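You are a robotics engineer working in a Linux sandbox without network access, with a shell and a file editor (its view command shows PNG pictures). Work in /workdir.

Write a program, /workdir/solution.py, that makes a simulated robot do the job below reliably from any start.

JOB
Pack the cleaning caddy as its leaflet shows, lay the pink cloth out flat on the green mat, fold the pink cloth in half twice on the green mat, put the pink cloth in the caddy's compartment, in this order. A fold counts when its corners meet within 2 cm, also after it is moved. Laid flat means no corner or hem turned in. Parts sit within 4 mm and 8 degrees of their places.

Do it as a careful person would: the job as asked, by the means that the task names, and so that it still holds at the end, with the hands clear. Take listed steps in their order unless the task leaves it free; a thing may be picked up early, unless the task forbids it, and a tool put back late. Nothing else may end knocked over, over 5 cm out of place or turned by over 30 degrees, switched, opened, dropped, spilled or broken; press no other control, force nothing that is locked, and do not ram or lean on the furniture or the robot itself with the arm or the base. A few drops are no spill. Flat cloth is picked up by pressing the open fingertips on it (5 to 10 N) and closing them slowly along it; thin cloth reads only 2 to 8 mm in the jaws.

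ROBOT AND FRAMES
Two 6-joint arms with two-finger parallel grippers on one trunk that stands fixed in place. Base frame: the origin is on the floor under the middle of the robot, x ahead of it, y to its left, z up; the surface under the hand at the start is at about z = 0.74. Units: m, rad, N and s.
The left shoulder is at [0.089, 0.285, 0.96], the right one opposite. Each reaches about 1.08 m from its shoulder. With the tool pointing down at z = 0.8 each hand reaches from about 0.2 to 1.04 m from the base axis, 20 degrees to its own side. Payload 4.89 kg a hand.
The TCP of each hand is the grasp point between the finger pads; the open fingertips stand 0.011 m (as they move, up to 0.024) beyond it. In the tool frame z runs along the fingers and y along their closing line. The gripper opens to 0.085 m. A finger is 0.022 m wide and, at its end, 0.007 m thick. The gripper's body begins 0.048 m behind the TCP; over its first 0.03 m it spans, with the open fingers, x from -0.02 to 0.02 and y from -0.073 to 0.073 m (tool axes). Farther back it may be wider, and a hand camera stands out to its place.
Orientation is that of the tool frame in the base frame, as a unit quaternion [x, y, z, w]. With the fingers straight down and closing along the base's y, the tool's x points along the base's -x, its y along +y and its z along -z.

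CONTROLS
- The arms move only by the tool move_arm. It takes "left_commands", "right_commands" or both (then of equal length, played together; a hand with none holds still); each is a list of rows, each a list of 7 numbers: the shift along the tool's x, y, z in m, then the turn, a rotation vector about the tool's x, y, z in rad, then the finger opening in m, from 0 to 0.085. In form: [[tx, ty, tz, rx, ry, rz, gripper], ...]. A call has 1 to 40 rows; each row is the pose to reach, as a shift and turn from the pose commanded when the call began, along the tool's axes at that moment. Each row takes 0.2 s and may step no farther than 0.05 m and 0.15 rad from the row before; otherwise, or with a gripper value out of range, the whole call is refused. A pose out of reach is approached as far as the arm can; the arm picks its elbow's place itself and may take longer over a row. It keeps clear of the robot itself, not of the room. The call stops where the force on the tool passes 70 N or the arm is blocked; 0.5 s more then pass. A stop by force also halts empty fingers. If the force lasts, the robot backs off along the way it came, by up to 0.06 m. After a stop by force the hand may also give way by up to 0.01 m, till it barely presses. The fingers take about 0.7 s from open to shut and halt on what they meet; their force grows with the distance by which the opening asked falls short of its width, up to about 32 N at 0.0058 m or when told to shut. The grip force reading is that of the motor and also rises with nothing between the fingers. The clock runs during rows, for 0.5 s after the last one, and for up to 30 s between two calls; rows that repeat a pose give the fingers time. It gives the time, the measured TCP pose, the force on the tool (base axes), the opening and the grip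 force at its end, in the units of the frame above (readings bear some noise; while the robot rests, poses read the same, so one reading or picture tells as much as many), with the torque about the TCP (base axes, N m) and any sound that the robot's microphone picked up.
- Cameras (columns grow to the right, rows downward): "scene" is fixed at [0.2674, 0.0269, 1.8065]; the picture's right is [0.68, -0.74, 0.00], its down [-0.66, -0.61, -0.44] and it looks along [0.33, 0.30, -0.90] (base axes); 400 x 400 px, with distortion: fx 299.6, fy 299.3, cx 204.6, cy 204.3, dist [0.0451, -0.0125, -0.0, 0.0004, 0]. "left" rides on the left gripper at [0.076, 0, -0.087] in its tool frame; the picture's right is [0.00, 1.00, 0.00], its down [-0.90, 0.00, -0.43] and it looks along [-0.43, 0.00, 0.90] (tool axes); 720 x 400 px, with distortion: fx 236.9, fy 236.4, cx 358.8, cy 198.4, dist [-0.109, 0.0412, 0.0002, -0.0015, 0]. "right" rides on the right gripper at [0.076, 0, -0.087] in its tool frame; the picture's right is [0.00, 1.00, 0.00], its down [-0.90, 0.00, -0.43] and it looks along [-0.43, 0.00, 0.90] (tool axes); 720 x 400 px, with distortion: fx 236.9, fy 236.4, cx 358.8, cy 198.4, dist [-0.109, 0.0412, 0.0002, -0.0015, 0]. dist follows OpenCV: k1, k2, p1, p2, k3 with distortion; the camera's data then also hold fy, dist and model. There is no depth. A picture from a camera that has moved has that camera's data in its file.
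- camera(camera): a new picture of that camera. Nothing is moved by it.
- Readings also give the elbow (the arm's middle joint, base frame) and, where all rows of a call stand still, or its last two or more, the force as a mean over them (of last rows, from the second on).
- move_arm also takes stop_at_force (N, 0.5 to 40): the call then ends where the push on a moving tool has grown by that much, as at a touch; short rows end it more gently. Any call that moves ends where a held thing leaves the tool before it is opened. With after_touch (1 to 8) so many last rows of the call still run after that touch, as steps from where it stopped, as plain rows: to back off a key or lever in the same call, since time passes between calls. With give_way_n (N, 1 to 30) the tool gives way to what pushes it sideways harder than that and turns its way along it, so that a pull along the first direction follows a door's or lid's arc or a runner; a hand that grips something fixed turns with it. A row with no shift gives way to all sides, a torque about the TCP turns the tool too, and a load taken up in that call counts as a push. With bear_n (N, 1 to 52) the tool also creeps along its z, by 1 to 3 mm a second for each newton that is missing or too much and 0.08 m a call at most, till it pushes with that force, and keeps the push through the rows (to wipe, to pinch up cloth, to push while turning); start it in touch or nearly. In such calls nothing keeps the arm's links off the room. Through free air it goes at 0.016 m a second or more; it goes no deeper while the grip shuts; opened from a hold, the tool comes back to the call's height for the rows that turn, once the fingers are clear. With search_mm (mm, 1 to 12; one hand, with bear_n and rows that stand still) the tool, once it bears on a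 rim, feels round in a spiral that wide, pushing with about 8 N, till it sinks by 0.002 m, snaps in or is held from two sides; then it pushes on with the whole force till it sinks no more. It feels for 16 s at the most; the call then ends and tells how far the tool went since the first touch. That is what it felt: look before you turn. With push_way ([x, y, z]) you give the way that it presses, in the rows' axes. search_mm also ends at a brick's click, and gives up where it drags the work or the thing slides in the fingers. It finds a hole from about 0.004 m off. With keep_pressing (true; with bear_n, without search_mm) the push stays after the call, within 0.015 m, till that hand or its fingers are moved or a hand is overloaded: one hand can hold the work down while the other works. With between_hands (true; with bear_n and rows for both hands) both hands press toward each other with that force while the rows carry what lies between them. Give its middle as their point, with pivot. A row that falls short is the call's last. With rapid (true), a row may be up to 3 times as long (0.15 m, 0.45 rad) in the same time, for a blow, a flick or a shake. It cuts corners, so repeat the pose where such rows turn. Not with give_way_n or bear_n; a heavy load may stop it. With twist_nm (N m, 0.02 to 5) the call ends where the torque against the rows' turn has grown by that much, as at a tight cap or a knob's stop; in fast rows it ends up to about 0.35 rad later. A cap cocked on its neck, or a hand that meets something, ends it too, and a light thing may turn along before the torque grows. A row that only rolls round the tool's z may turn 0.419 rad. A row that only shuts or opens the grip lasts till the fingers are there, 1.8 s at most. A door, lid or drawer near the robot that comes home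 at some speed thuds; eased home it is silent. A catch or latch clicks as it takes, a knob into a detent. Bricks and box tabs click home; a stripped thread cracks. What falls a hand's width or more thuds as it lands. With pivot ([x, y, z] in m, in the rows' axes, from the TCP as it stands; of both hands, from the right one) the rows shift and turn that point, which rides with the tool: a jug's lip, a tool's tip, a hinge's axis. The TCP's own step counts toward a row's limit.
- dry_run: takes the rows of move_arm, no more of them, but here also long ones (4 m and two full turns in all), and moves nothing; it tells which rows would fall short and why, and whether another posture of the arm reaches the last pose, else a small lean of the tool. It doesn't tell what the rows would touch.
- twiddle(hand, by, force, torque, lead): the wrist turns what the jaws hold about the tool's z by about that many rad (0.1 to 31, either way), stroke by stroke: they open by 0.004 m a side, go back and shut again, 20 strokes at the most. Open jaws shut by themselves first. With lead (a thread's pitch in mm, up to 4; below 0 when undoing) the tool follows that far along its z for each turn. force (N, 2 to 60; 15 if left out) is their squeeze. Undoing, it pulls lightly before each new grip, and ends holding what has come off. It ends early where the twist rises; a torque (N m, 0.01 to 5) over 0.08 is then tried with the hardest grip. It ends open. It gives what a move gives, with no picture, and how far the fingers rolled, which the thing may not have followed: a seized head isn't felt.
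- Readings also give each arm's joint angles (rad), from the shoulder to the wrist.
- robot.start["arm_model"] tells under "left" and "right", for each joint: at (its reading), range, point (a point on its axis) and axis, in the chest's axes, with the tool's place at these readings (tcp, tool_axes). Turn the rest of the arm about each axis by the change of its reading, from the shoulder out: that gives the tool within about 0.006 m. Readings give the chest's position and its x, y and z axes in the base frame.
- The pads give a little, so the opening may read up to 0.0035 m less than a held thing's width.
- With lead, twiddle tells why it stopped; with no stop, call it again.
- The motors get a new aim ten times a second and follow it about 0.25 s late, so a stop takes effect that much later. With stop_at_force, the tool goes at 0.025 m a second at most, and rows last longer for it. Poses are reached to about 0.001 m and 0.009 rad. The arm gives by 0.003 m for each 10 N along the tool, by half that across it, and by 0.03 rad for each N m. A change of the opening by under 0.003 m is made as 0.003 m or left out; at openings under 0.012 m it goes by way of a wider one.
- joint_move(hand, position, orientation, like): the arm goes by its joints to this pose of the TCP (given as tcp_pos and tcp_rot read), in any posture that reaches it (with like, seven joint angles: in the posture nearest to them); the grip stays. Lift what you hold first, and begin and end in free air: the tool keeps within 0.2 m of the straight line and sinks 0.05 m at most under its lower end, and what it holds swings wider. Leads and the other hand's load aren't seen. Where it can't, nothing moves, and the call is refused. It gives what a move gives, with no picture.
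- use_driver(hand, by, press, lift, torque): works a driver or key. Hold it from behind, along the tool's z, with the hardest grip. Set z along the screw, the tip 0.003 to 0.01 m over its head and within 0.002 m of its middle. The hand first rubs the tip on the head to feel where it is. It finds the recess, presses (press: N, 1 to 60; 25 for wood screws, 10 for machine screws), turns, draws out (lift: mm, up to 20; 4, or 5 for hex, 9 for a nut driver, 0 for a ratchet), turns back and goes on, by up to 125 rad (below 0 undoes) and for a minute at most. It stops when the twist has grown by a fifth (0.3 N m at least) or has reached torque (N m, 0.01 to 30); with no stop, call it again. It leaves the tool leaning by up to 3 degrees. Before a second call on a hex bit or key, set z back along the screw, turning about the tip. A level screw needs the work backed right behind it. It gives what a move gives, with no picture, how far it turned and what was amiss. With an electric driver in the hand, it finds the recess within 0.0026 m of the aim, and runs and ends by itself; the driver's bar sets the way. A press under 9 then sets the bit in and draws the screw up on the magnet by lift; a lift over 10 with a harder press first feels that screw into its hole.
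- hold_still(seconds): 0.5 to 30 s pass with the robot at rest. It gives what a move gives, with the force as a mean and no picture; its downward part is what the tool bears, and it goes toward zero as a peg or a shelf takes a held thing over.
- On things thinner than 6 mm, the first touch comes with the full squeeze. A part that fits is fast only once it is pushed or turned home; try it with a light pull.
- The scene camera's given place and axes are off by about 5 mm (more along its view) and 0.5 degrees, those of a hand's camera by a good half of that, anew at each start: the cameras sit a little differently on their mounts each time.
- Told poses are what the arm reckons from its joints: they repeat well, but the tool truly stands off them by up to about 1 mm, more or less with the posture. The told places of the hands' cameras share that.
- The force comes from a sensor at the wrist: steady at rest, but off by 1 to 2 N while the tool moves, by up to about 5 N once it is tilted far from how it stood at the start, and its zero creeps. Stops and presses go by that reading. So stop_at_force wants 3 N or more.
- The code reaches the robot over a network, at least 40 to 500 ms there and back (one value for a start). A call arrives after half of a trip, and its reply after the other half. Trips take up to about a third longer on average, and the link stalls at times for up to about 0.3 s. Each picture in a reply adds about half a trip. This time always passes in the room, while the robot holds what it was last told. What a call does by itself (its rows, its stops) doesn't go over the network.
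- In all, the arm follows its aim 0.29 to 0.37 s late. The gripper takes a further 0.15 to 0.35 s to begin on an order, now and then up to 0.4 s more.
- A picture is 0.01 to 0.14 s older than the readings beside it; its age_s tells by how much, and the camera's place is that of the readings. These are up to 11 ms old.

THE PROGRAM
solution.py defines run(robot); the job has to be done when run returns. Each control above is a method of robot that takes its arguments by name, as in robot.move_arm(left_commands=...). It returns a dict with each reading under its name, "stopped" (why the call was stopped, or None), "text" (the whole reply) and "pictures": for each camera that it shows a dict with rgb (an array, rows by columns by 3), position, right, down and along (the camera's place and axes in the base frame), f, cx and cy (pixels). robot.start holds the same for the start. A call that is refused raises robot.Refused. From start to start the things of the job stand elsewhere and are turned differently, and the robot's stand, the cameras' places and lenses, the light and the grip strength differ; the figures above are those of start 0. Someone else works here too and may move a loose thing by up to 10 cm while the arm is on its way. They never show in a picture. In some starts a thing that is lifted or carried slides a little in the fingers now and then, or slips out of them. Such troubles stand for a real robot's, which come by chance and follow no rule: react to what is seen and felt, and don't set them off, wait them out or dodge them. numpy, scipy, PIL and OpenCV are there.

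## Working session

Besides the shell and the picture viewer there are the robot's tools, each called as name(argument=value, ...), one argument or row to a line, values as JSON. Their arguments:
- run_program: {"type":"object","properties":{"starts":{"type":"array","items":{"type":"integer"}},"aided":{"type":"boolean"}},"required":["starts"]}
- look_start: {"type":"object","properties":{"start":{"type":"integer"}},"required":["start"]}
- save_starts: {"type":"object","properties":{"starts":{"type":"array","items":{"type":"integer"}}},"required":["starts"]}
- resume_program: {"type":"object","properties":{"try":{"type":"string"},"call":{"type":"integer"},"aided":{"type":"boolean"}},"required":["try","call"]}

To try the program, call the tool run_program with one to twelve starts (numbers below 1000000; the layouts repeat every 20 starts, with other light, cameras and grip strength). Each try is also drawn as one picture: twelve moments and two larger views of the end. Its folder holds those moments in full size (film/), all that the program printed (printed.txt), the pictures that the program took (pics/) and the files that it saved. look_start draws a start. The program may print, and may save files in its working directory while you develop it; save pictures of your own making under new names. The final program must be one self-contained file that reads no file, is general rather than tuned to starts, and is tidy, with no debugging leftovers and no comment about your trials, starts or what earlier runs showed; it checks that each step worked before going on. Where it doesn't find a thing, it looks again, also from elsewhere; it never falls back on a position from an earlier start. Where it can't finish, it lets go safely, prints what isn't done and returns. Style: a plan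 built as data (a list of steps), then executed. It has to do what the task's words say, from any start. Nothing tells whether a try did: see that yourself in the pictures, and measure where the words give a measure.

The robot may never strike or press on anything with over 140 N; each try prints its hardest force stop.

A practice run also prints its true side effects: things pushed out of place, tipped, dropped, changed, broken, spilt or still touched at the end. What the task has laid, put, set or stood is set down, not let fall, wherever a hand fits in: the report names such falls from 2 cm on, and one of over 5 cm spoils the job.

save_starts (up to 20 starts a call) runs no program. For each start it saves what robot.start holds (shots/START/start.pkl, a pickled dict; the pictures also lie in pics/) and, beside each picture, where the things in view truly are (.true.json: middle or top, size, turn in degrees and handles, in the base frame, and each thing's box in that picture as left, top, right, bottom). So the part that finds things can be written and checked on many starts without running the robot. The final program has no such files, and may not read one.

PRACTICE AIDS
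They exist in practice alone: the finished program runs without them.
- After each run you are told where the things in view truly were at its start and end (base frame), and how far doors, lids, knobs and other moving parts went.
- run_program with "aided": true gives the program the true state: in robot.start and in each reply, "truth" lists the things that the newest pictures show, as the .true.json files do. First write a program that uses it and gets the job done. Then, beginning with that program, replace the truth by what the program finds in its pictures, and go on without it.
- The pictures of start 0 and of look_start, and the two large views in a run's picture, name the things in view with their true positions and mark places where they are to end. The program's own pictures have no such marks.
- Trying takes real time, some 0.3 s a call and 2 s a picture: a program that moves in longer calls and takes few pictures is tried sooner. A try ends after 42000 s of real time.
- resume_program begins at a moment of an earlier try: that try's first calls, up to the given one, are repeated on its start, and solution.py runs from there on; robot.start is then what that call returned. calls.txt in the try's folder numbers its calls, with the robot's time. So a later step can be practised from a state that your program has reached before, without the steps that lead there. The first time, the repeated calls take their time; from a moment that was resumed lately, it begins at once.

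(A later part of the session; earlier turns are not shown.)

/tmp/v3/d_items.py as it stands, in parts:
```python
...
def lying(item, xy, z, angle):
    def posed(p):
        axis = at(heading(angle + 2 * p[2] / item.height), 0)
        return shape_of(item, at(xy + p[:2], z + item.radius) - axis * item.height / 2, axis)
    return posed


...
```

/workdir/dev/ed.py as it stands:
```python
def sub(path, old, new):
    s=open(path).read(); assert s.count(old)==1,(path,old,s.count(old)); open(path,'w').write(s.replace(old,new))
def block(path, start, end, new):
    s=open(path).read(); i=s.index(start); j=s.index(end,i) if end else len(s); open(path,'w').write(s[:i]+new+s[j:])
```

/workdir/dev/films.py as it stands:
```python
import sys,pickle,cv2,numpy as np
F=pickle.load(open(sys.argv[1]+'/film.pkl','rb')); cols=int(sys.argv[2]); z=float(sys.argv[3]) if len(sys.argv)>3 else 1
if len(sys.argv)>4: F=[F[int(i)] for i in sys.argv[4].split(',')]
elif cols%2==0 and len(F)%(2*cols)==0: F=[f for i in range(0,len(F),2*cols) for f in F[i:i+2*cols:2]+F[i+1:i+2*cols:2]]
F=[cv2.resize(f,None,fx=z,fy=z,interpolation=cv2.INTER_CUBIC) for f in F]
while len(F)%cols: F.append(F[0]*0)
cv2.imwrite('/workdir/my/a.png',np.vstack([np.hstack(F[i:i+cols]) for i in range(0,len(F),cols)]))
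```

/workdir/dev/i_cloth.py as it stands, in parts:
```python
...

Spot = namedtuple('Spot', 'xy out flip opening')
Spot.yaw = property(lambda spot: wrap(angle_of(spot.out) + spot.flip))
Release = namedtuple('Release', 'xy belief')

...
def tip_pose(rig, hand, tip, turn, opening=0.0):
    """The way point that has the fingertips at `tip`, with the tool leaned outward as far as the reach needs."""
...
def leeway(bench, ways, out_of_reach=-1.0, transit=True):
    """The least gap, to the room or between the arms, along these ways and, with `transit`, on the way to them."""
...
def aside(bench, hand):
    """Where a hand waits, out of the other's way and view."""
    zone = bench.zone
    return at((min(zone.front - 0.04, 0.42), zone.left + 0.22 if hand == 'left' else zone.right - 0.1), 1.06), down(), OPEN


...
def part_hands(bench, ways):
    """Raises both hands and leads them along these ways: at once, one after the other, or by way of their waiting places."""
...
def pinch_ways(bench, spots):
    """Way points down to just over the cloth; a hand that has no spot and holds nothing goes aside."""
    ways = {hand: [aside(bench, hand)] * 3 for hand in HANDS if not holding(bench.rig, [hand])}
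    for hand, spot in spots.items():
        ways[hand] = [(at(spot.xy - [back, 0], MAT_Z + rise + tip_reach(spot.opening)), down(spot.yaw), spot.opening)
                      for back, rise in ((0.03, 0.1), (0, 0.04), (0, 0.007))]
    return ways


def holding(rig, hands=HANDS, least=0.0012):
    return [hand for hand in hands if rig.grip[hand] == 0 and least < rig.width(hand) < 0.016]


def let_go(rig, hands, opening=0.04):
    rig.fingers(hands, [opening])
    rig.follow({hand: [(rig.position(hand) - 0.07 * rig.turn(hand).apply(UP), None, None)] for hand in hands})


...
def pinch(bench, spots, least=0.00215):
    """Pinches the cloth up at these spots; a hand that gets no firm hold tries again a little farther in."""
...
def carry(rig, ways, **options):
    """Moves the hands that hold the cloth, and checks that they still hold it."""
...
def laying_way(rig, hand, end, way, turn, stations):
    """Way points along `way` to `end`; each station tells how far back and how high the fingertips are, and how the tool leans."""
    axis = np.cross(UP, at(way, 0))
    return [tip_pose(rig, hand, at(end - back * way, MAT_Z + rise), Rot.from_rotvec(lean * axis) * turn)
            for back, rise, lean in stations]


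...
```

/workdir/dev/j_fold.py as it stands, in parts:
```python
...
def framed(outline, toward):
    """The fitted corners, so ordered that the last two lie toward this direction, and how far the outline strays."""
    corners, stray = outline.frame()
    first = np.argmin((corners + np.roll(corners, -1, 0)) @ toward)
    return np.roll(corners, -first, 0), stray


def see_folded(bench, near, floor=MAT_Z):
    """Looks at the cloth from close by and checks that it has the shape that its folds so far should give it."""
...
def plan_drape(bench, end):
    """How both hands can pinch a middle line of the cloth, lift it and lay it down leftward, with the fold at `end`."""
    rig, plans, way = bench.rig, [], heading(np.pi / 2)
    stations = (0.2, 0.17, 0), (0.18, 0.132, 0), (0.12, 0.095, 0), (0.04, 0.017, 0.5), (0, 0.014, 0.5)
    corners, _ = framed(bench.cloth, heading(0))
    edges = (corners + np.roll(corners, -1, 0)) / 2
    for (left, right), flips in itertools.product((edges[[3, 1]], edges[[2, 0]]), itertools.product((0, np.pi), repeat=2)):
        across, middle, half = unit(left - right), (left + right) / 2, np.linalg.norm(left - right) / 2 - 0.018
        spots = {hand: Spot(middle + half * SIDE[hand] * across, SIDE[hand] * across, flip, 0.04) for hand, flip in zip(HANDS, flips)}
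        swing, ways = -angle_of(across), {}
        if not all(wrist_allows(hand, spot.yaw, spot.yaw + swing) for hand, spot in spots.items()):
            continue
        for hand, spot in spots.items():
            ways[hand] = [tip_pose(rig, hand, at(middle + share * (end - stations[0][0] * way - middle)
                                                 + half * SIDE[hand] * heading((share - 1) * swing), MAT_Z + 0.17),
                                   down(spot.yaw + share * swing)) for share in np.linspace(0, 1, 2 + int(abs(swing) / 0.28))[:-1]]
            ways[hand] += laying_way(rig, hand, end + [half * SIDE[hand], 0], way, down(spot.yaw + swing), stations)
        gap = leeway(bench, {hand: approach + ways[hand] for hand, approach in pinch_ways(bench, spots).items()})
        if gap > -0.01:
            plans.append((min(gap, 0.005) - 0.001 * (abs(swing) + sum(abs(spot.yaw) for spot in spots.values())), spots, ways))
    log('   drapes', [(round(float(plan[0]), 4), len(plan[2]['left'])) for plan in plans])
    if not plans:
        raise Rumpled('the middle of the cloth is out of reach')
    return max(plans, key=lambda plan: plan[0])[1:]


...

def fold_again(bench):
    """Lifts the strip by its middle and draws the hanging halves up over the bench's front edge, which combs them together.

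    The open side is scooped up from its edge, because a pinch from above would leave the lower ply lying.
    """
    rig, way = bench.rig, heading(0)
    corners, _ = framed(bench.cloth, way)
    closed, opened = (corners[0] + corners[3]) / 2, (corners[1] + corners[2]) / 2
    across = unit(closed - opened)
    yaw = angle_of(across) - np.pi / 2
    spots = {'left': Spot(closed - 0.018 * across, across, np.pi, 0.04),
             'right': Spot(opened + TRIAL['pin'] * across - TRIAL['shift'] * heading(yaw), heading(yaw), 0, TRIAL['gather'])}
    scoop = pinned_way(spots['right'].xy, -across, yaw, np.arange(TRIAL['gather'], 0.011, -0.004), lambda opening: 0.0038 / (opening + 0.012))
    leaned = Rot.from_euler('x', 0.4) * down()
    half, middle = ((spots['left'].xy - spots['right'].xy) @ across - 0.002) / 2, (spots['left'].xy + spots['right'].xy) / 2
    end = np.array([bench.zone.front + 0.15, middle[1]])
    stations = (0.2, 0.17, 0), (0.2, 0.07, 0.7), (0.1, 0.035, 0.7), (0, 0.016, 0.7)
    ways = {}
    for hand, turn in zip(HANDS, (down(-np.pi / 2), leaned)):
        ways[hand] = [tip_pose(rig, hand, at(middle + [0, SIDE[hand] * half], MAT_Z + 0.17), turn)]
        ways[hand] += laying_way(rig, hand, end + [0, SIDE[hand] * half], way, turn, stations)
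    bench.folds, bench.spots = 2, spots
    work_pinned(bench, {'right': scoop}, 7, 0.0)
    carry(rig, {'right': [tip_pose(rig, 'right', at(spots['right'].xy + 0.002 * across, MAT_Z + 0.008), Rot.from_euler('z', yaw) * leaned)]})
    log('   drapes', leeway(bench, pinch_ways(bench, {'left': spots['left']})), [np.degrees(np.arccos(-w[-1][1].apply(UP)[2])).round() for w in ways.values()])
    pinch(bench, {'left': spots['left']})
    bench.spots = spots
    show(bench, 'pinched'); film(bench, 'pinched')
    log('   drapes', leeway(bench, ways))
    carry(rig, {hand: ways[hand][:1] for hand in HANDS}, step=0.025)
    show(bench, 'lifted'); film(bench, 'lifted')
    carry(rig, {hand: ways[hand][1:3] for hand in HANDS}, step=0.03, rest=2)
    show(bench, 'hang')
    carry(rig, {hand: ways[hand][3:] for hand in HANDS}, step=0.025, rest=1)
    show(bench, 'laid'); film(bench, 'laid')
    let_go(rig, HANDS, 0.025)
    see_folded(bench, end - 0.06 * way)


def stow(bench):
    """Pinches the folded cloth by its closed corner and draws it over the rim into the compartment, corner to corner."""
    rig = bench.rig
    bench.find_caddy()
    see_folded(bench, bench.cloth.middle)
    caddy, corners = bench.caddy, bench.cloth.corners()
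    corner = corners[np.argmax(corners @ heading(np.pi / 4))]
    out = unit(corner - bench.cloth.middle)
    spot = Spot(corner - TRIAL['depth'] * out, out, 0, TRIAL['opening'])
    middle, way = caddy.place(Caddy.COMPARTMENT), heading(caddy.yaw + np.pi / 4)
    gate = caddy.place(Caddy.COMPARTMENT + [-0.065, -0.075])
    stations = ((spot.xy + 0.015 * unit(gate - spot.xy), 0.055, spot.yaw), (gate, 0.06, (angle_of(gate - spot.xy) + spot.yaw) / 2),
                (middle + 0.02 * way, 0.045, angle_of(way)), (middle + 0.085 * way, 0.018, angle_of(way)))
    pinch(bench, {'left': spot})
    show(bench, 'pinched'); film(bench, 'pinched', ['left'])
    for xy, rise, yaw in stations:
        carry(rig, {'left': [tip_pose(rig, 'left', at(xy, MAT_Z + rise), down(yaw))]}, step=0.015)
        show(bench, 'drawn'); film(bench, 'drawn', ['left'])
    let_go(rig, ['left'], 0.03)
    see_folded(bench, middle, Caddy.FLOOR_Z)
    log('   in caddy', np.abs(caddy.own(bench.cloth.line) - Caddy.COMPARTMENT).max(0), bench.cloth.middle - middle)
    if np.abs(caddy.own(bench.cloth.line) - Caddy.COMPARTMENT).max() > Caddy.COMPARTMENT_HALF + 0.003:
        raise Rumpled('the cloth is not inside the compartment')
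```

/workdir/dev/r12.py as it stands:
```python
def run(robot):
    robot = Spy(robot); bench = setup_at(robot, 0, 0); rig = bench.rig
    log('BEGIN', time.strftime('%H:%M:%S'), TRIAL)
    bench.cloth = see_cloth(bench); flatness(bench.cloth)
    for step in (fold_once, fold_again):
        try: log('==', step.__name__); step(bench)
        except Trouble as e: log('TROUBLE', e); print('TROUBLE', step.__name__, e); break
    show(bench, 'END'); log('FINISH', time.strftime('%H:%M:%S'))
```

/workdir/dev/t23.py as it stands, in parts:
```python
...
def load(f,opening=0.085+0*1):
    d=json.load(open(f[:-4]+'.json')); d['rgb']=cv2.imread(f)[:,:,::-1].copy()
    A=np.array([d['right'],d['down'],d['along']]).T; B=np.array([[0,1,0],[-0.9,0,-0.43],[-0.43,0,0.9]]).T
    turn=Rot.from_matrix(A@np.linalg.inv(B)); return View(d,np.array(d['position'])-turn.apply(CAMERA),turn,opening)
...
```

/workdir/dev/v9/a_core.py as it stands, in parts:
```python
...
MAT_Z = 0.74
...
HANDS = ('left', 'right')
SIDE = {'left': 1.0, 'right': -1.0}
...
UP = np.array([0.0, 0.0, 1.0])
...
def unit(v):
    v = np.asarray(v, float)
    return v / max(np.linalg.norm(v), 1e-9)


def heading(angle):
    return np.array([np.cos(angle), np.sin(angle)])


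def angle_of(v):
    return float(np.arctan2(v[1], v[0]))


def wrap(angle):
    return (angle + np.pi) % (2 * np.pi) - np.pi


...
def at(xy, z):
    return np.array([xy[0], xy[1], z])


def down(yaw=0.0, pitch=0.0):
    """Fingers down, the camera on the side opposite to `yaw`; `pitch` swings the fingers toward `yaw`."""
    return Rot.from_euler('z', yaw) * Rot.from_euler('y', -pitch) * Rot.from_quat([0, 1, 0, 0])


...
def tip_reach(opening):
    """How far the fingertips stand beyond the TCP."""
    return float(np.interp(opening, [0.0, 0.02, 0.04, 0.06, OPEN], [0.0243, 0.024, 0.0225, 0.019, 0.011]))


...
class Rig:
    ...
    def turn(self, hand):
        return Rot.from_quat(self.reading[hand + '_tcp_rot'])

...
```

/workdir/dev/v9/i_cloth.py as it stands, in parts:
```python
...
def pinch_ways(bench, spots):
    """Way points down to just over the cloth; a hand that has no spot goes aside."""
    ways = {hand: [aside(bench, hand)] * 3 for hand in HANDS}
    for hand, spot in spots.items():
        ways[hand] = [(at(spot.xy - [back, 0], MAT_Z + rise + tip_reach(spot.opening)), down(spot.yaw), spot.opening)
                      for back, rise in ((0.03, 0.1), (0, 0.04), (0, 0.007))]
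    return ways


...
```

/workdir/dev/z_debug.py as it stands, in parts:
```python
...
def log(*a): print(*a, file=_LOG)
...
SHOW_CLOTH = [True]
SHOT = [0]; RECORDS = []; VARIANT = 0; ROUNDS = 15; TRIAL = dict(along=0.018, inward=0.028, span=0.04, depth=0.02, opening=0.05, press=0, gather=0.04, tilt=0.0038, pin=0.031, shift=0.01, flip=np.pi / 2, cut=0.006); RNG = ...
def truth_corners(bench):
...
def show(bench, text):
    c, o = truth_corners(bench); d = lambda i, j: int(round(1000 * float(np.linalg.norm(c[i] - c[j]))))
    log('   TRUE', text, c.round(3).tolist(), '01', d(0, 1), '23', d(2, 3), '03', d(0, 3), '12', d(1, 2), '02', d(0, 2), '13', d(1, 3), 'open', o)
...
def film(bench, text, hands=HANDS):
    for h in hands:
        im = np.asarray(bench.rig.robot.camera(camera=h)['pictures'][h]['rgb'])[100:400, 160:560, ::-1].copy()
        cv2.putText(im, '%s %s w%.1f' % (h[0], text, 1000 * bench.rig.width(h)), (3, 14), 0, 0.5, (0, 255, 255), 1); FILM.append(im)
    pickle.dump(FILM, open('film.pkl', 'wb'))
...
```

View /workdir/my/a.png

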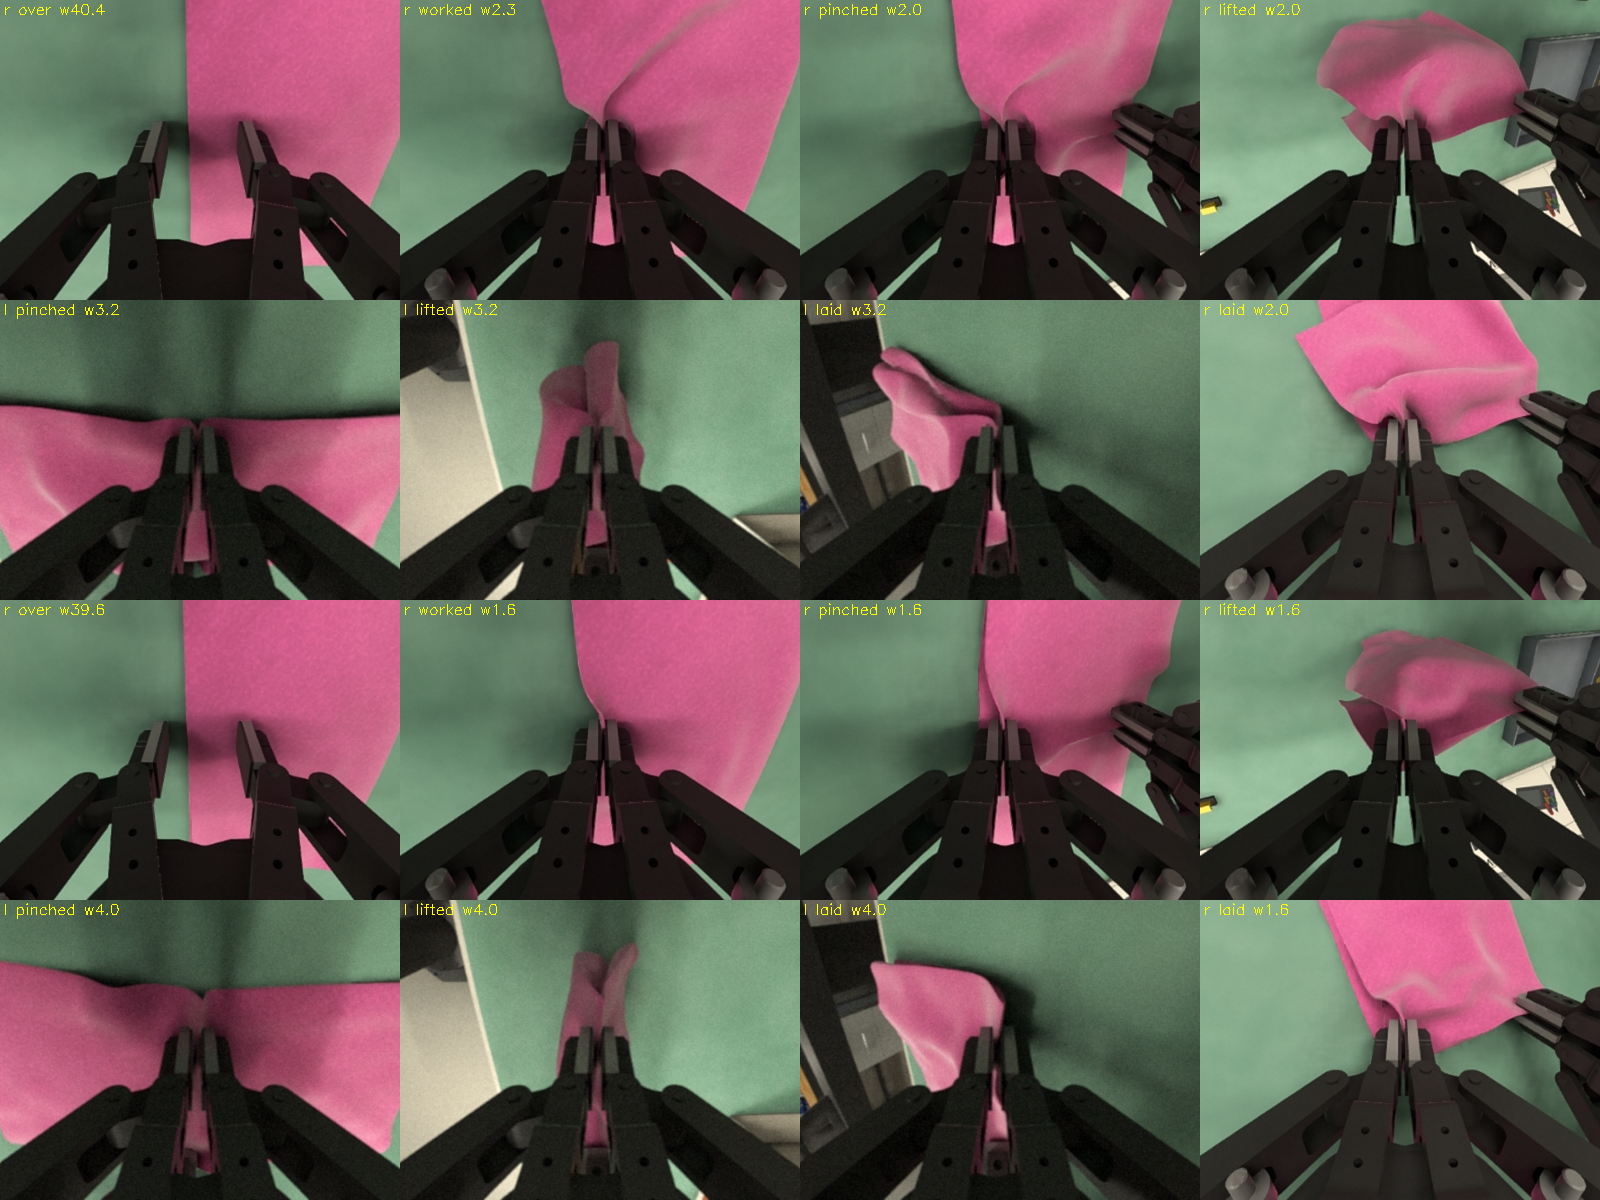

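```bash
cd /workdir/runs; grep -l "== trial" */log.txt; for d in $(grep -l "== trial" */log.txt); do echo "## $d"; grep -E "trial|GRIP|bear_n|TRUE (pinched|up|back)" $d | cut -c1-230; done; python3 - <<'E'
import json,glob
t=json.load(open(sorted(glob.glob('/workdir/shots/0/pics/*scene*.true.json')+glob.glob('/workdir/shots/0/*scene*.true.json'))[0]))
for x in (t if isinstance(t,list) else t.get('things',t)):
    if x['name'] in('green mat','pink cloth',"caddy's compartment"): print(x)
E
grep -h -A1 "bear_n=7" 039_*/log.txt | grep -B1 "TRUE worked" | grep bear_n | cut -c1-220
```

```text
028_start19/log.txt
029_start19/log.txt
033_start19/log.txt
034_start19/log.txt
## 028_start19/log.txt
== trial 0.045 7 0.015
#4 t=177.3 l[0.5875, -0.0043, 0.7664] F[-0.2, -0.2, 8.2] M[0.01, 0.08, 0.0] w0.0269 r[0.5888, -0.122, 0.7654] F[1.6, -0.6, 6.6] M[0.14, 0.1, 0.0] w0.0282 bear_n=7  (28s)
#7 t=179.6 l[0.5876, -0.0047, 0.7669] F[0.6, -0.5, 8.1] M[0.04, 0.06, -0.01] w0.0144 r[0.5888, -0.1216, 0.7659] F[-0.7, -0.7, 7.4] M[0.13, 0.03, 0.0] w0.0157 bear_n=7  (22s)
#10 t=186.7 l[0.5877, -0.0045, 0.7671] F[0.9, -0.3, 6.0] M[-0.03, 0.01, 0.0] w0.0048 r[0.5889, -0.1217, 0.7659] F[1.1, -0.6, 6.0] M[0.15, -0.05, -0.01] w0.0038 bear_n=7  (87s)
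   TRUE pinched [[0.712, 0.015, 0.744], [0.72, 0.014, 0.746], [0.46, 0.01, 0.745], [0.452, 0.008, 0.742]] 01 8 23 9 03 260 12 260 02 252 13 268 open 0.45
   TRUE up [[0.707, 0.015, 0.743], [0.712, 0.016, 0.745], [0.464, 0.007, 0.744], [0.453, 0.0, 0.742]] 01 5 23 13 03 254 12 248 02 243 13 260 open 0.43
#20 t=203.4 l[0.7166, -0.0604, 0.7659] F[-12.5, 0.4, 6.4] M[0.02, 0.28, -0.09] w0.0304 r[0.4564, -0.0586, 0.7659] F[13.5, -0.7, 3.6] M[0.2, -0.25, 0.18] w0.0294 bear_n=4  (22s)
== trial 0.035 10 0.015
#22 t=212.7 l[0.5865, -0.007, 0.7663] F[0.4, -0.3, 9.5] M[0.07, 0.1, 0.02] w0.0240 r[0.579, -0.1253, 0.7657] F[1.3, -1.0, 10.3] M[0.19, -0.18, 0.03] w0.0221 bear_n=10  (25s)
#25 t=215.5 l[0.5873, -0.0073, 0.7667] F[0.6, -0.5, 9.3] M[0.07, 0.08, 0.01] w0.0134 r[0.5785, -0.125, 0.7659] F[0.9, -1.0, 11.3] M[0.17, -0.08, 0.02] w0.0122 bear_n=10  (22s)
#28 t=216.8 l[0.5873, -0.0073, 0.7672] F[0.4, -0.3, 1.6] M[0.05, 0.06, 0.01] w0.0109 r[0.5783, -0.125, 0.7662] F[0.0, -0.7, 2.2] M[0.11, -0.04, 0.02] w0.0112 bear_n=10 STOP stopped in row 1 (right hand): the held thing left the to
   TRUE pinched [[0.711, 0.003, 0.744], [0.698, 0.006, 0.746], [0.431, 0.011, 0.745], [0.433, 0.012, 0.742]] 01 13 23 4 03 278 12 267 02 280 13 265 open 0.46
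   TRUE up [[0.709, -0.01, 0.744], [0.682, 0.004, 0.744], [0.437, 0.004, 0.748], [0.436, 0.006, 0.742]] 01 30 23 6 03 273 12 245 02 272 13 246 open 0.44
#38 t=232.5 l[0.7169, -0.0619, 0.7651] F[-1.6, -0.4, 2.4] M[0.03, 0.03, -0.01] w0.0304 r[0.4487, -0.0615, 0.7652] F[2.4, -0.6, 4.3] M[0.07, 0.02, 0.01] w0.0304 bear_n=4  (22s)
## 029_start19/log.txt
== trial 0.045 7 0 0.004 False
#4 t=179.6 l[0.5873, -0.0048, 0.7668] F[0.6, -0.5, 8.1] M[0.04, 0.0, 0.01] w0.0032 r[0.5889, -0.1218, 0.7659] F[1.2, -1.1, 6.2] M[0.19, -0.01, 0.0] w0.0045 bear_n=7  (63s)
   TRUE pinched [[0.712, 0.013, 0.744], [0.72, 0.011, 0.746], [0.46, 0.011, 0.745], [0.451, 0.01, 0.742]] 01 8 23 10 03 261 12 260 02 252 13 269 open 0.44
   TRUE up [[0.704, 0.014, 0.743], [0.708, 0.014, 0.745], [0.47, 0.011, 0.744], [0.455, -0.001, 0.742]] 01 4 23 19 03 249 12 238 02 234 13 253 open 0.42
#9 t=186.5 l[0.5873, -0.0041, 0.7612] F[0.5, 0.4, 1.4] M[-0.03, 0.02, 0.02] w0.0653 r[0.5889, -0.1217, 0.7593] F[0.5, -0.3, 4.3] M[0.01, 0.17, 0.02] w0.0656 bear_n=5  (37s)
   TRUE back [[0.683, 0.033, 0.745], [0.692, 0.031, 0.745], [0.433, 0.009, 0.747], [0.419, -0.004, 0.742]] 01 9 23 20 03 267 12 260 02 251 13 275 open 0.48
== trial 0.045 7 0 0 True
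#12 t=192.7 l[0.5575, 0.0014, 0.7668] F[1.0, -0.6, 6.0] M[-0.01, 0.05, 0.02] w0.0131 r[0.5568, -0.1153, 0.7661] F[0.4, 0.3, 7.4] M[0.15, 0.13, 0.0] w0.0131 bear_n=7  (44s)
   TRUE pinched [[0.667, 0.035, 0.745], [0.676, 0.034, 0.745], [0.451, 0.009, 0.745], [0.437, -0.002, 0.742]] 01 9 23 18 03 233 12 226 02 218 13 242 open 0.43
   TRUE up [[0.651, 0.035, 0.744], [0.66, 0.034, 0.745], [0.472, 0.012, 0.742], [0.457, 0.001, 0.742]] 01 9 23 19 03 197 12 189 02 180 13 206 open 0.37
#19 t=203.1 l[0.5572, 0.0024, 0.7599] F[0.0, 0.6, 6.1] M[0.04, 0.12, 0.0] w0.0656 r[0.5567, -0.1156, 0.7603] F[0.7, -0.4, -0.2] M[0.06, 0.11, 0.01] w0.0656 bear_n=5  (37s)
   TRUE back [[0.674, 0.035, 0.745], [0.683, 0.034, 0.745], [0.437, 0.008, 0.747], [0.43, -0.002, 0.742]] 01 9 23 13 03 247 12 247 02 239 13 256 open 0.46
== trial 0.045 7 0.004 0 False
#22 t=210.3 l[0.5606, 0.0024, 0.7667] F[0.9, -0.8, 7.4] M[0.02, 0.06, -0.01] w0.0045 r[0.5605, -0.1139, 0.766] F[-0.3, 1.1, 6.9] M[0.14, 0.0, 0.03] w0.0045 bear_n=7  (55s)
   TRUE pinched [[0.655, 0.037, 0.744], [0.664, 0.036, 0.746], [0.456, 0.007, 0.744], [0.448, -0.004, 0.742]] 01 9 23 14 03 211 12 210 02 201 13 220 open 0.4
   TRUE up [[0.64, 0.036, 0.744], [0.649, 0.034, 0.746], [0.476, 0.009, 0.742], [0.467, -0.001, 0.742]] 01 9 23 13 03 177 12 175 02 166 13 185 open 0.34
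#27 t=221.8 l[0.5604, 0.0029, 0.7602] F[0.4, 0.6, 4.2] M[-0.02, 0.07, 0.03] w0.0653 r[0.5604, -0.1139, 0.7598] F[-0.1, -0.9, 2.0] M[0.13, 0.01, 0.03] w0.0653 bear_n=5  (108s)
   TRUE back [[0.65, 0.053, 0.745], [0.656, 0.05, 0.746], [0.429, 0.004, 0.747], [0.418, -0.008, 0.742]] 01 7 23 17 03 240 12 232 02 226 13 245 open 0.46
== trial 0.052 7 0 0 False
#30 t=234.1 l[0.5384, 0.0092, 0.7672] F[1.1, -0.9, 6.1] M[0.01, -0.02, 0.02] w0.0048 r[0.5389, -0.1075, 0.7659] F[-0.1, 1.1, 7.4] M[0.12, -0.04, 0.03] w0.0096 bear_n=7  (105s)
   TRUE pinched [[0.633, 0.051, 0.744], [0.64, 0.048, 0.746], [0.448, 0.003, 0.747], [0.429, -0.013, 0.743]] 01 8 23 25 03 214 12 197 02 191 13 220 open 0.4
   TRUE up [[0.633, 0.049, 0.744], [0.639, 0.046, 0.746], [0.468, 0.01, 0.744], [0.447, -0.005, 0.743]] 01 7 23 26 03 194 12 175 02 170 13 199 open 0.37
#35 t=242.8 l[0.5382, 0.0103, 0.7592] F[0.3, 0.0, 0.2] M[0.01, 0.03, 0.01] w0.0730 r[0.5392, -0.1081, 0.7648] F[0.1, -0.2, 0.8] M[0.02, -0.02, 0.01] w0.0720 bear_n=5  (55s)
   TRUE back [[0.653, 0.051, 0.744], [0.66, 0.049, 0.746], [0.461, 0.02, 0.752], [0.455, 0.009, 0.742]] 01 8 23 16 03 202 12 201 02 195 13 209 open 0.42
== trial 0.037 7 0 0 False
#38 t=254.2 l[0.5583, 0.0162, 0.7668] F[1.1, -0.4, 6.3] M[-0.06, 0.09, 0.02] w0.0029 r[0.5574, -0.1007, 0.7686] F[0.8, 0.5, 7.5] M[0.1, 0.06, 0.01] w0.0045 bear_n=7  (107s)
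   TRUE pinched [[0.637, 0.051, 0.744], [0.644, 0.048, 0.746], [0.473, 0.023, 0.741], [0.449, 0.0, 0.742]] 01 8 23 33 03 195 12 173 02 166 13 201 open 0.38
   TRUE up [[0.637, 0.054, 0.744], [0.644, 0.051, 0.746], [0.495, 0.023, 0.741], [0.469, 0.0, 0.743]] 01 8 23 35 03 176 12 152 02 145 13 182 open 0.36
#43 t=260.9 l[0.5575, 0.0168, 0.7632] F[0.2, -0.2, 2.5] M[0.06, 0.03, 0.03] w0.0573 r[0.5567, -0.1008, 0.7671] F[-0.6, -0.1, 1.1] M[0.03, -0.05, 0.02] w0.0573 bear_n=5  (38s)
   TRUE back [[0.637, 0.059, 0.745], [0.646, 0.057, 0.746], [0.459, 0.015, 0.741], [0.438, -0.012, 0.742]] 01 9 23 34 03 211 12 192 02 183 13 219 open 0.43
== trial 0.07 7 0 0 False
#46 t=273.3 l[0.5461, 0.0142, 0.7665] F[1.0, -0.5, 7.6] M[0.0, 0.04, 0.01] w0.0045 r[0.5461, -0.1027, 0.7664] F[1.3, 0.1, 6.8] M[0.06, -0.06, 0.01] w0.0070 bear_n=7  (165s)
   TRUE pinched [[0.602, 0.064, 0.745], [0.611, 0.063, 0.747], [0.492, 0.014, 0.741], [0.46, -0.017, 0.742]] 01 9 23 45 03 164 12 129 02 121 13 171 open 0.35
   TRUE up [[0.584, 0.064, 0.746], [0.593, 0.064, 0.746], [0.505, 0.014, 0.748], [0.48, -0.017, 0.741]] 01 9 23 40 03 132 12 101 02 94 13 139 open 0.29
## 033_start19/log.txt
== trial 0.045 0.0095 21:19:42
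#5 t=186.8 l[0.593, 0.0005, 0.7669] F[14.6, 12.8, 7.1] M[-1.17, 1.34, 0.62] w0.0083 r[0.5861, -0.1245, 0.7735] F[-11.6, -13.0, 7.3] M[2.14, -1.27, 0.83] w0.0090 bear_n=7  (121s)
   GRIP [2.4, 0.1]
   TRUE pinched [[0.711, 0.025, 0.743], [0.718, 0.027, 0.746], [0.466, 0.034, 0.745], [0.452, 0.03, 0.742]] 01 8 23 15 03 259 12 252 02 245 13 266 open 0.48
   GRIP [0.1, 0.0]
   TRUE up [[0.718, 0.022, 0.743], [0.723, 0.024, 0.745], [0.46, 0.034, 0.746], [0.443, 0.026, 0.742]] 01 6 23 19 03 275 12 263 02 258 13 280 open 0.49
#12 t=201.2 l[0.7056, -0.0489, 0.7609] F[-2.6, -0.4, 3.5] M[0.03, 0.09, 0.03] w0.0605 r[0.4576, -0.0488, 0.7611] F[4.2, -1.4, 3.9] M[0.15, 0.06, 0.05] w0.0602 bear_n=4  (17s)
== trial 0.045 0.008 21:23:14
#14 t=210.9 l[0.5933, 0.0139, 0.7669] F[17.6, 14.1, 7.9] M[-1.27, 1.65, 0.84] w0.0083 r[0.581, -0.1109, 0.766] F[-15.8, -14.8, 6.3] M[1.29, -1.69, 1.04] w0.0077 bear_n=7  (31s)
   GRIP [1.5, 3.0]
   TRUE pinched [[0.713, 0.028, 0.743], [0.719, 0.028, 0.746], [0.462, 0.032, 0.744], [0.439, 0.016, 0.743]] 01 7 23 28 03 274 12 257 02 251 13 280 open 0.47
   GRIP [0.0, 0.3]
   TRUE up [[0.702, 0.006, 0.743], [0.707, 0.005, 0.746], [0.469, 0.013, 0.746], [0.447, -0.005, 0.742]] 01 6 23 29 03 255 12 238 02 233 13 260 open 0.41
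## 034_start19/log.txt
== trial 0.045 0.0065 21:26:04
#5 t=187.2 l[0.5926, -0.0001, 0.7667] F[16.1, 12.1, 7.9] M[-1.08, 1.4, 0.69] w0.0058 r[0.5859, -0.1243, 0.7735] F[-12.7, -12.7, 7.1] M[2.02, -1.34, 0.84] w0.0067 bear_n=7  (108s)
   GRIP [4.2, 0.2]
   TRUE pinched [[0.71, 0.025, 0.743], [0.717, 0.026, 0.746], [0.466, 0.035, 0.744], [0.448, 0.027, 0.742]] 01 8 23 20 03 262 12 251 02 244 13 269 open 0.48
   GRIP [0.9, 0.0]
   TRUE up [[0.715, 0.023, 0.744], [0.685, 0.038, 0.742], [0.498, 0.048, 0.741], [0.445, 0.026, 0.742]] 01 34 23 57 03 270 12 187 02 218 13 240 open 0.46
#13 t=204.6 l[0.6962, -0.0415, 0.7617] F[-2.5, -0.3, 4.6] M[-0.1, 0.0, -0.08] w0.0605 r[0.4571, -0.055, 0.7622] F[3.1, -0.6, 4.6] M[0.2, 0.06, -0.03] w0.0602 bear_n=4  (21s)
== trial 0.045 0.008 21:30:06
#15 t=215.0 l[0.5873, 0.0188, 0.7667] F[19.2, 14.6, 6.0] M[-1.45, 1.83, 1.05] w0.0083 r[0.576, -0.1058, 0.7663] F[-18.9, -15.3, 8.5] M[1.46, -1.77, 0.98] w0.0090 bear_n=7  (47s)
   GRIP [1.9, 1.5]
   TRUE pinched [[0.704, 0.021, 0.744], [0.684, 0.035, 0.745], [0.471, 0.035, 0.742], [0.429, 0.001, 0.742]] 01 24 23 54 03 276 12 213 02 233 13 257 open 0.46
   GRIP [0.0, 0.2]
   TRUE up [[0.689, 0.018, 0.743], [0.668, 0.034, 0.743], [0.49, 0.033, 0.744], [0.444, -0.001, 0.742]] 01 26 23 57 03 246 12 178 02 200 13 227 open 0.42
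{'name': 'pink cloth', 'centre': [0.78, 0.014, 0.76], 'corners': [[0.706, -0.011, 0.755], [0.876, -0.089, 0.741], [0.892, -0.041, 0.764], [0.747, 0.102, 0.746]], 'top_z': 0.809, 'own_corners': [[0.758, -0.008, 0.741], [0.719, 0.051, 0.759], [0.707, 0.01, 0.761], [0.876, -0.089, 0.741]], 'lies_open': 0.24, 'box': [277, 224, 308, 249]}
{'name': "caddy's compartment", 'top': [0.71, 0.373, 0.745], 'size': [0.198, 0.198], 'yaw': 90.0}
#179 t=427.5 l[0.6437, 0.0915, 0.7652] F[1.4, 0.7, 7.9] M[-0.09, 0.09, -0.01] w0.0035 r[0.6437, -0.0255, 0.7655] F[0.9, 0.7, 7.4] M[0.0, 0.03, -0.02] w0.0059 bear_n=7  (178s)
#224 t=545.9 l[0.6486, 0.0931, 0.7654] F[3.2, 0.4, 8.0] M[-0.09, 0.0, 0.01] w0.0077 r[0.6466, -0.0261, 0.7651] F[0.5, -0.3, 6.8] M[0.06, 0.04, 0.0] w0.0059 bear_n=7  (50s)
#178 t=426.4 l[0.7505, 0.0789, 0.7652] F[2.1, -0.1, 5.9] M[0.18, -0.01, -0.04] w0.0076 r[0.7451, -0.038, 0.7659] F[0.9, -0.6, 9.1] M[0.04, 0.09, 0.01] w0.0069 bear_n=7  (97s)
#214 t=485.5 l[0.7863, 0.0772, 0.7649] F[3.0, 0.3, 7.8] M[-0.21, 0.2, 0.07] w0.0048 r[0.7909, -0.0389, 0.7664] F[0.7, 2.1, 6.7] M[0.03, 0.09, -0.02] w0.0035 bear_n=7  (99s)
#242 t=596.5 l[0.6443, 0.0784, 0.7648] F[0.9, -1.8, 7.3] M[-0.02, 0.18, 0.03] w0.0037 r[0.6443, -0.0396, 0.7657] F[1.4, -0.2, 6.2] M[0.07, 0.09, -0.02] w0.0037 bear_n=7  (146s)
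#220 t=521.5 l[0.6928, 0.0794, 0.7654] F[3.1, -0.6, 6.4] M[0.04, 0.04, 0.05] w0.0080 r[0.6935, -0.0373, 0.7646] F[0.6, 0.2, 6.5] M[0.18, 0.1, -0.03] w0.0041 bear_n=7  (130s)
#287 t=638.7 l[0.7478, 0.0721, 0.7657] F[1.3, -0.9, 5.1] M[-0.03, -0.01, 0.03] w0.0105 r[0.7429, -0.0407, 0.7651] F[0.2, 1.2, 7.6] M[0.08, 0.03, -0.03] w0.0032 bear_n=7  (42s)
```

```bash
cd /workdir/dev; python3 - <<'E'
from ed import *
sub('i_cloth.py','''Spot = namedtuple('Spot', 'xy out flip opening')
Spot.yaw = property(lambda spot: wrap(angle_of(spot.out) + spot.flip))
''','''Spot = namedtuple('Spot', 'xy out flip opening lean', defaults=[0.0])
Spot.yaw = property(lambda spot: wrap(angle_of(spot.out) + spot.flip))
Spot.turn = property(lambda spot: Rot.from_rotvec(spot.lean * np.cross(UP, at(spot.out, 0))) * down(spot.yaw))
''')
sub('i_cloth.py','''    """Way points down to just over the cloth; a hand that has no spot and holds nothing goes aside."""
    ways = {hand: [aside(bench, hand)] * 3 for hand in HANDS if not holding(bench.rig, [hand])}
''','''    """Way points down to just over the cloth; a hand that has no spot goes aside."""
    ways = {hand: [aside(bench, hand)] * 3 for hand in HANDS}
''')
sub('i_cloth.py','''(at(spot.xy - [back, 0], MAT_Z + rise + tip_reach(spot.opening)), down(spot.yaw), spot.opening)''',
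 '''(at(spot.xy - [back, 0], MAT_Z + rise + 0.011 * spot.lean) - spot.turn.apply(UP) * tip_reach(spot.opening), spot.turn, spot.opening)''')
sub('j_fold.py','''        spots = {hand: Spot(middle + half * SIDE[hand] * across,''','''        middle = middle - TRIAL['ledge'] * heading(angle_of(across) + np.pi / 2)
        spots = {hand: Spot(middle + half * SIDE[hand] * across,''')
block('j_fold.py','def fold_again','def stow','''def fold_again(bench):
    """Lifts the strip by its middle and draws the hanging halves up over the bench's front edge, which combs them together.

    On the open side the fingers lean onto the ledge of the lower ply, which would otherwise stay lying.
    """
    rig, way = bench.rig, heading(0)
    corners, _ = framed(bench.cloth, way)
    closed, opened = (corners[0] + corners[3]) / 2, (corners[1] + corners[2]) / 2
    across = unit(closed - opened)
    spots = {'left': Spot(closed - 0.014 * across, across, np.pi, 0.045), 'right': Spot(opened + TRIAL['inset'] * across, -across, np.pi, 0.045, TRIAL['lean'])}
    half, middle = np.linalg.norm(spots['left'].xy - spots['right'].xy) / 2 - 0.001, (spots['left'].xy + spots['right'].xy) / 2
    end, square = np.array([bench.zone.front + 0.15, middle[1]]), Rot.from_euler('z', np.pi / 2 - angle_of(across))
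    stations = (0.2, 0.17, 0), (0.2, 0.07, 0.7), (0.1, 0.035, 0.7), (0, 0.016, 0.7)
    ways = {}
    for hand, spot in spots.items():
        ways[hand] = [tip_pose(rig, hand, at(middle + [0, SIDE[hand] * half], MAT_Z + 0.17), square * spot.turn)]
        ways[hand] += laying_way(rig, hand, end + [0, SIDE[hand] * half], way, square * spot.turn, stations)
    bench.folds = 2
    log('   drapes', leeway(bench, pinch_ways(bench, spots)))
    part_hands(bench, {hand: way[:2] for hand, way in pinch_ways(bench, spots).items()}); film(bench, 'over')
    pinch(bench, spots)
    show(bench, 'pinched'); film(bench, 'pinched')
    log('   drapes', leeway(bench, ways))
    carry(rig, {hand: ways[hand][:1] for hand in HANDS}, step=0.025)
    show(bench, 'lifted'); film(bench, 'lifted')
    carry(rig, {hand: ways[hand][1:3] for hand in HANDS}, step=0.03, rest=2)
    show(bench, 'hang')
    carry(rig, {hand: ways[hand][3:] for hand in HANDS}, step=0.025, rest=1)
    show(bench, 'laid'); film(bench, 'laid')
    let_go(rig, HANDS, 0.025)
    see_folded(bench, end - 0.06 * way)


''')
sub('z_debug.py','shift=0.01,','ledge=0.0055, inset=0.008, lean=0.22,')
E
python3 t27.py | cut -c1-250; ./mk.sh h_outline.py i_cloth.py j_fold.py k_plan.py z_debug.py r12.py
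```

```text
(0, 0) |fold_once drapes [(-0.0, 11), (0.0047, 6)] part [0.035] |fold_again drapes 0.018125000000000054 part [0.028] drapes 0.010139367991414346 part [0.073] |stow part [0.171] part [0.026]
(-0.05, -0.05) |fold_once drapes [(-0.0, 11), (0.0047, 6)] part [0.035] |fold_again drapes 0.018125000000000054 part [0.028] drapes 0.010139367991414346 part [0.073] |stow part [0.171] part [0.019]
(0, 0.05) |fold_once drapes [(-0.0, 11), (0.0047, 6)] part [0.035] |fold_again drapes 0.018125000000000054 part [0.028] drapes 0.010139367991414346 part [0.073] |stow part [0.171] part [0.036]
(0.1, 0.1) |fold_once drapes [(-0.0, 11), (0.0047, 6)] part [0.035] |fold_again drapes 0.018125000000000054 part [0.028] drapes 0.010139367991414346 part [0.0, -0.001, -0.002, -0.003, -0.004] |stow part [0.171] part [0.038]
(0.1, 0.05) |fold_once drapes [(-0.0003, 11), (0.0044, 6)] part [0.035] |fold_again drapes 0.018125000000000054 part [0.028] drapes 0.010139367991414346 part [0.0, -0.001, -0.002, -0.003, -0.004] |stow part [0.171] part [0.031]
(0.05, 0.05) |fold_once drapes [(-0.0, 11), (0.0047, 6)] part [0.035] |fold_again drapes 0.018125000000000054 part [0.028] drapes 0.010139367991414346 part [0.073] |stow part [0.171] part [0.033]
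(-0.05, 0.1) |fold_once drapes [(-0.0, 11), (0.0047, 6)] part [0.035] |fold_again drapes 0.018125000000000054 part [0.028] drapes 0.010139367991414346 part [0.073] |stow part [0.156] part [0.038]
(-0.1, -0.05) |fold_once drapes [(-0.0, 11), (0.0047, 6)] part [0.036] |fold_again drapes 0.018125000000000054 part [0.028] drapes 0.010139367991414346 part [0.073] |stow part [0.171] part [0.02]
(0, -0.05) |fold_once drapes [(-0.0, 11), (0.0047, 6)] part [0.035] |fold_again drapes 0.018125000000000054 part [0.028] drapes 0.010139367991414346 part [0.073] |stow part [0.171] part [0.018]
(-0.1, 0.1) |fold_once drapes [(-0.0, 11), (0.0047, 6)] part [0.035] |fold_again drapes 0.018125000000000054 part [0.028] drapes 0.010139367991414346 part [0.073] |stow part [0.16] part [0.038]
(-0.05, 0) |fold_once drapes [(-0.0, 11), (0.0047, 6)] part [0.035] |fold_again drapes 0.018125000000000054 part [0.028] drapes 0.010139367991414346 part [0.073] |stow part [0.171] part [0.029]
(-0.1, 0.05) |fold_once drapes [(-0.0, 11), (0.0047, 6)] part [0.036] |fold_again drapes 0.018125000000000054 part [0.028] drapes 0.010139367991414346 part [0.073] |stow part [0.171] part [0.038]
```

resume_program(
  try="032_start301",
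  call=171,
  aided=true,
)

```text
start 301: the program ran to its end; ended at 474 s after 28 calls; force stops 0; side effects: none; picture: runs/043_start301/film.png
truly, at the start (base frame, m): alcohol bottle middle [0.556, 0.574, 0.789], turned -53.0 degrees; contact cleaner can middle [0.526, 0.287, 0.792], turned 127.0 degrees; swab tube middle [0.489, 0.531, 0.785], turned -112.0 degrees; flux pen middle [0.533, 0.389, 0.799], turned -90.0 degrees; grease pot middle [0.519, 0.069, 0.765], turned -143.0 degrees; solder tube middle [0.729, 0.187, 0.783], turned 54.0 degrees; pink cloth middle [0.771, -0.018, 0.759], its own corners [[0.732, -0.047, 0.741], [0.704, 0.018, 0.761], [0.694, -0.006, 0.764], [0.894, -0.104, 0.754]], 24% lying open; green mat top [0.798, -0.012, 0.74], turned 90.0 degrees; caddy's compartment top [0.71, 0.373, 0.745], turned 90.0 degrees; direction contact pad middle [0.523, -0.25, 0.75], turned -90.0 degrees; cleaning caddy middle [0.71, 0.435, 0.755], turned -90.0 degrees; direction key middle [0.713, -0.265, 0.747], turned -90.0 degrees; menu key middle [0.773, -0.215, 0.747], turned -90.0 degrees; front shell middle [0.613, -0.315, 0.752], turned -90.0 degrees; button contact pad middle [0.523, -0.325, 0.75], turned -90.0 degrees; menu key middle [0.773, -0.265, 0.747], turned -90.0 degrees
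truly, at the end (base frame, m): alcohol bottle middle [0.775, 0.566, 0.794], turned -53.0 degrees; contact cleaner can middle [0.775, 0.507, 0.797], turned 127.0 degrees; swab tube middle [0.709, 0.565, 0.79], turned -112.0 degrees; flux pen middle [0.71, 0.507, 0.804], turned -90.0 degrees; grease pot middle [0.643, 0.565, 0.77], turned -143.0 degrees; solder tube middle [0.644, 0.507, 0.788], turned 54.0 degrees; pink cloth middle [0.547, 0.024, 0.744], its own corners [[0.472, -0.027, 0.741], [0.472, -0.053, 0.744], [0.474, -0.058, 0.745], [0.486, -0.043, 0.746]], 28% lying open; green mat top [0.798, -0.012, 0.74], turned 90.0 degrees; caddy's compartment top [0.71, 0.373, 0.745], turned 90.0 degrees; direction contact pad middle [0.523, -0.25, 0.75], turned -90.0 degrees; button contact pad middle [0.523, -0.325, 0.75], turned -90.0 degrees; menu key middle [0.773, -0.215, 0.747], turned -90.0 degrees; menu contact pad middle [0.523, -0.395, 0.75], turned -90.0 degrees; direction key middle [0.713, -0.265, 0.747], turned -90.0 degrees; menu key middle [0.773, -0.265, 0.747], turned -90.0 degrees; front shell middle [0.613, -0.315, 0.752], turned -90.0 degrees
```

```bash
cd /workdir; cat > dev/f2.sh <<'E'
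#!/bin/bash
for n in "$@"; do d=$(ls -d /workdir/runs/${n}_*); echo "## $d"; grep -E "TRUE seen 2|TRIAL" $d/log.txt | cut -c1-200; awk '/^== fold_again/{p=1} p' $d/log.txt | grep -E "TRUE|bear_n|TROUBLE|STOP|folded|caddy" | grep -v "TRUE END" | cut -c1-200; done
E
chmod +x dev/f2.sh; dev/f2.sh 043; python3 dev/films.py runs/043_start301 4 1.0
```

```text
## /workdir/runs/043_start301
   TRUE seen 2 [[0.768, -0.038, 0.745], [0.757, -0.066, 0.741], [0.459, -0.051, 0.741], [0.472, -0.038, 0.743]] 01 30 23 18 03 296 12 298 02 309 13 286 open 0.55
#15 t=454.0 l[0.6159, 0.0815, 0.7661] F[-0.8, 0.9, 7.1] M[-0.04, -0.04, 0.03] w0.0032 r[0.6104, -0.056, 0.7672] F[-0.9, 0.0, 6.5] M[-0.02, 0.04, 0.0] w0.0032 bear_n=7  (123s)
   TRUE pinched [[0.751, -0.035, 0.744], [0.739, -0.065, 0.741], [0.477, -0.053, 0.742], [0.488, -0.037, 0.743]] 01 32 23 19 03 263 12 262 02 275 13 253 open 0.48
   TRUE lifted [[0.621, -0.038, 0.775], [0.618, -0.056, 0.77], [0.614, -0.057, 0.77], [0.611, -0.043, 0.785]] 01 19 23 21 03 15 12 4 02 21 13 21 open 0.07
   TRUE hang [[0.412, -0.03, 0.671], [0.407, -0.054, 0.673], [0.404, -0.058, 0.678], [0.4, -0.039, 0.691]] 01 25 23 23 03 25 12 7 02 30 13 24 open 0.08
   TRUE laid [[0.473, -0.027, 0.741], [0.472, -0.053, 0.744], [0.474, -0.058, 0.745], [0.486, -0.043, 0.746]] 01 26 23 19 03 21 12 5 02 31 13 17 open 0.27
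   TRUE seen 3 [[0.472, -0.027, 0.741], [0.472, -0.053, 0.744], [0.474, -0.058, 0.745], [0.486, -0.043, 0.746]] 01 26 23 19 03 22 12 5 02 31 13 17 open 0.28
   folded? sides [0.1625 0.1487 0.155  0.1524] stray 0.0067
```

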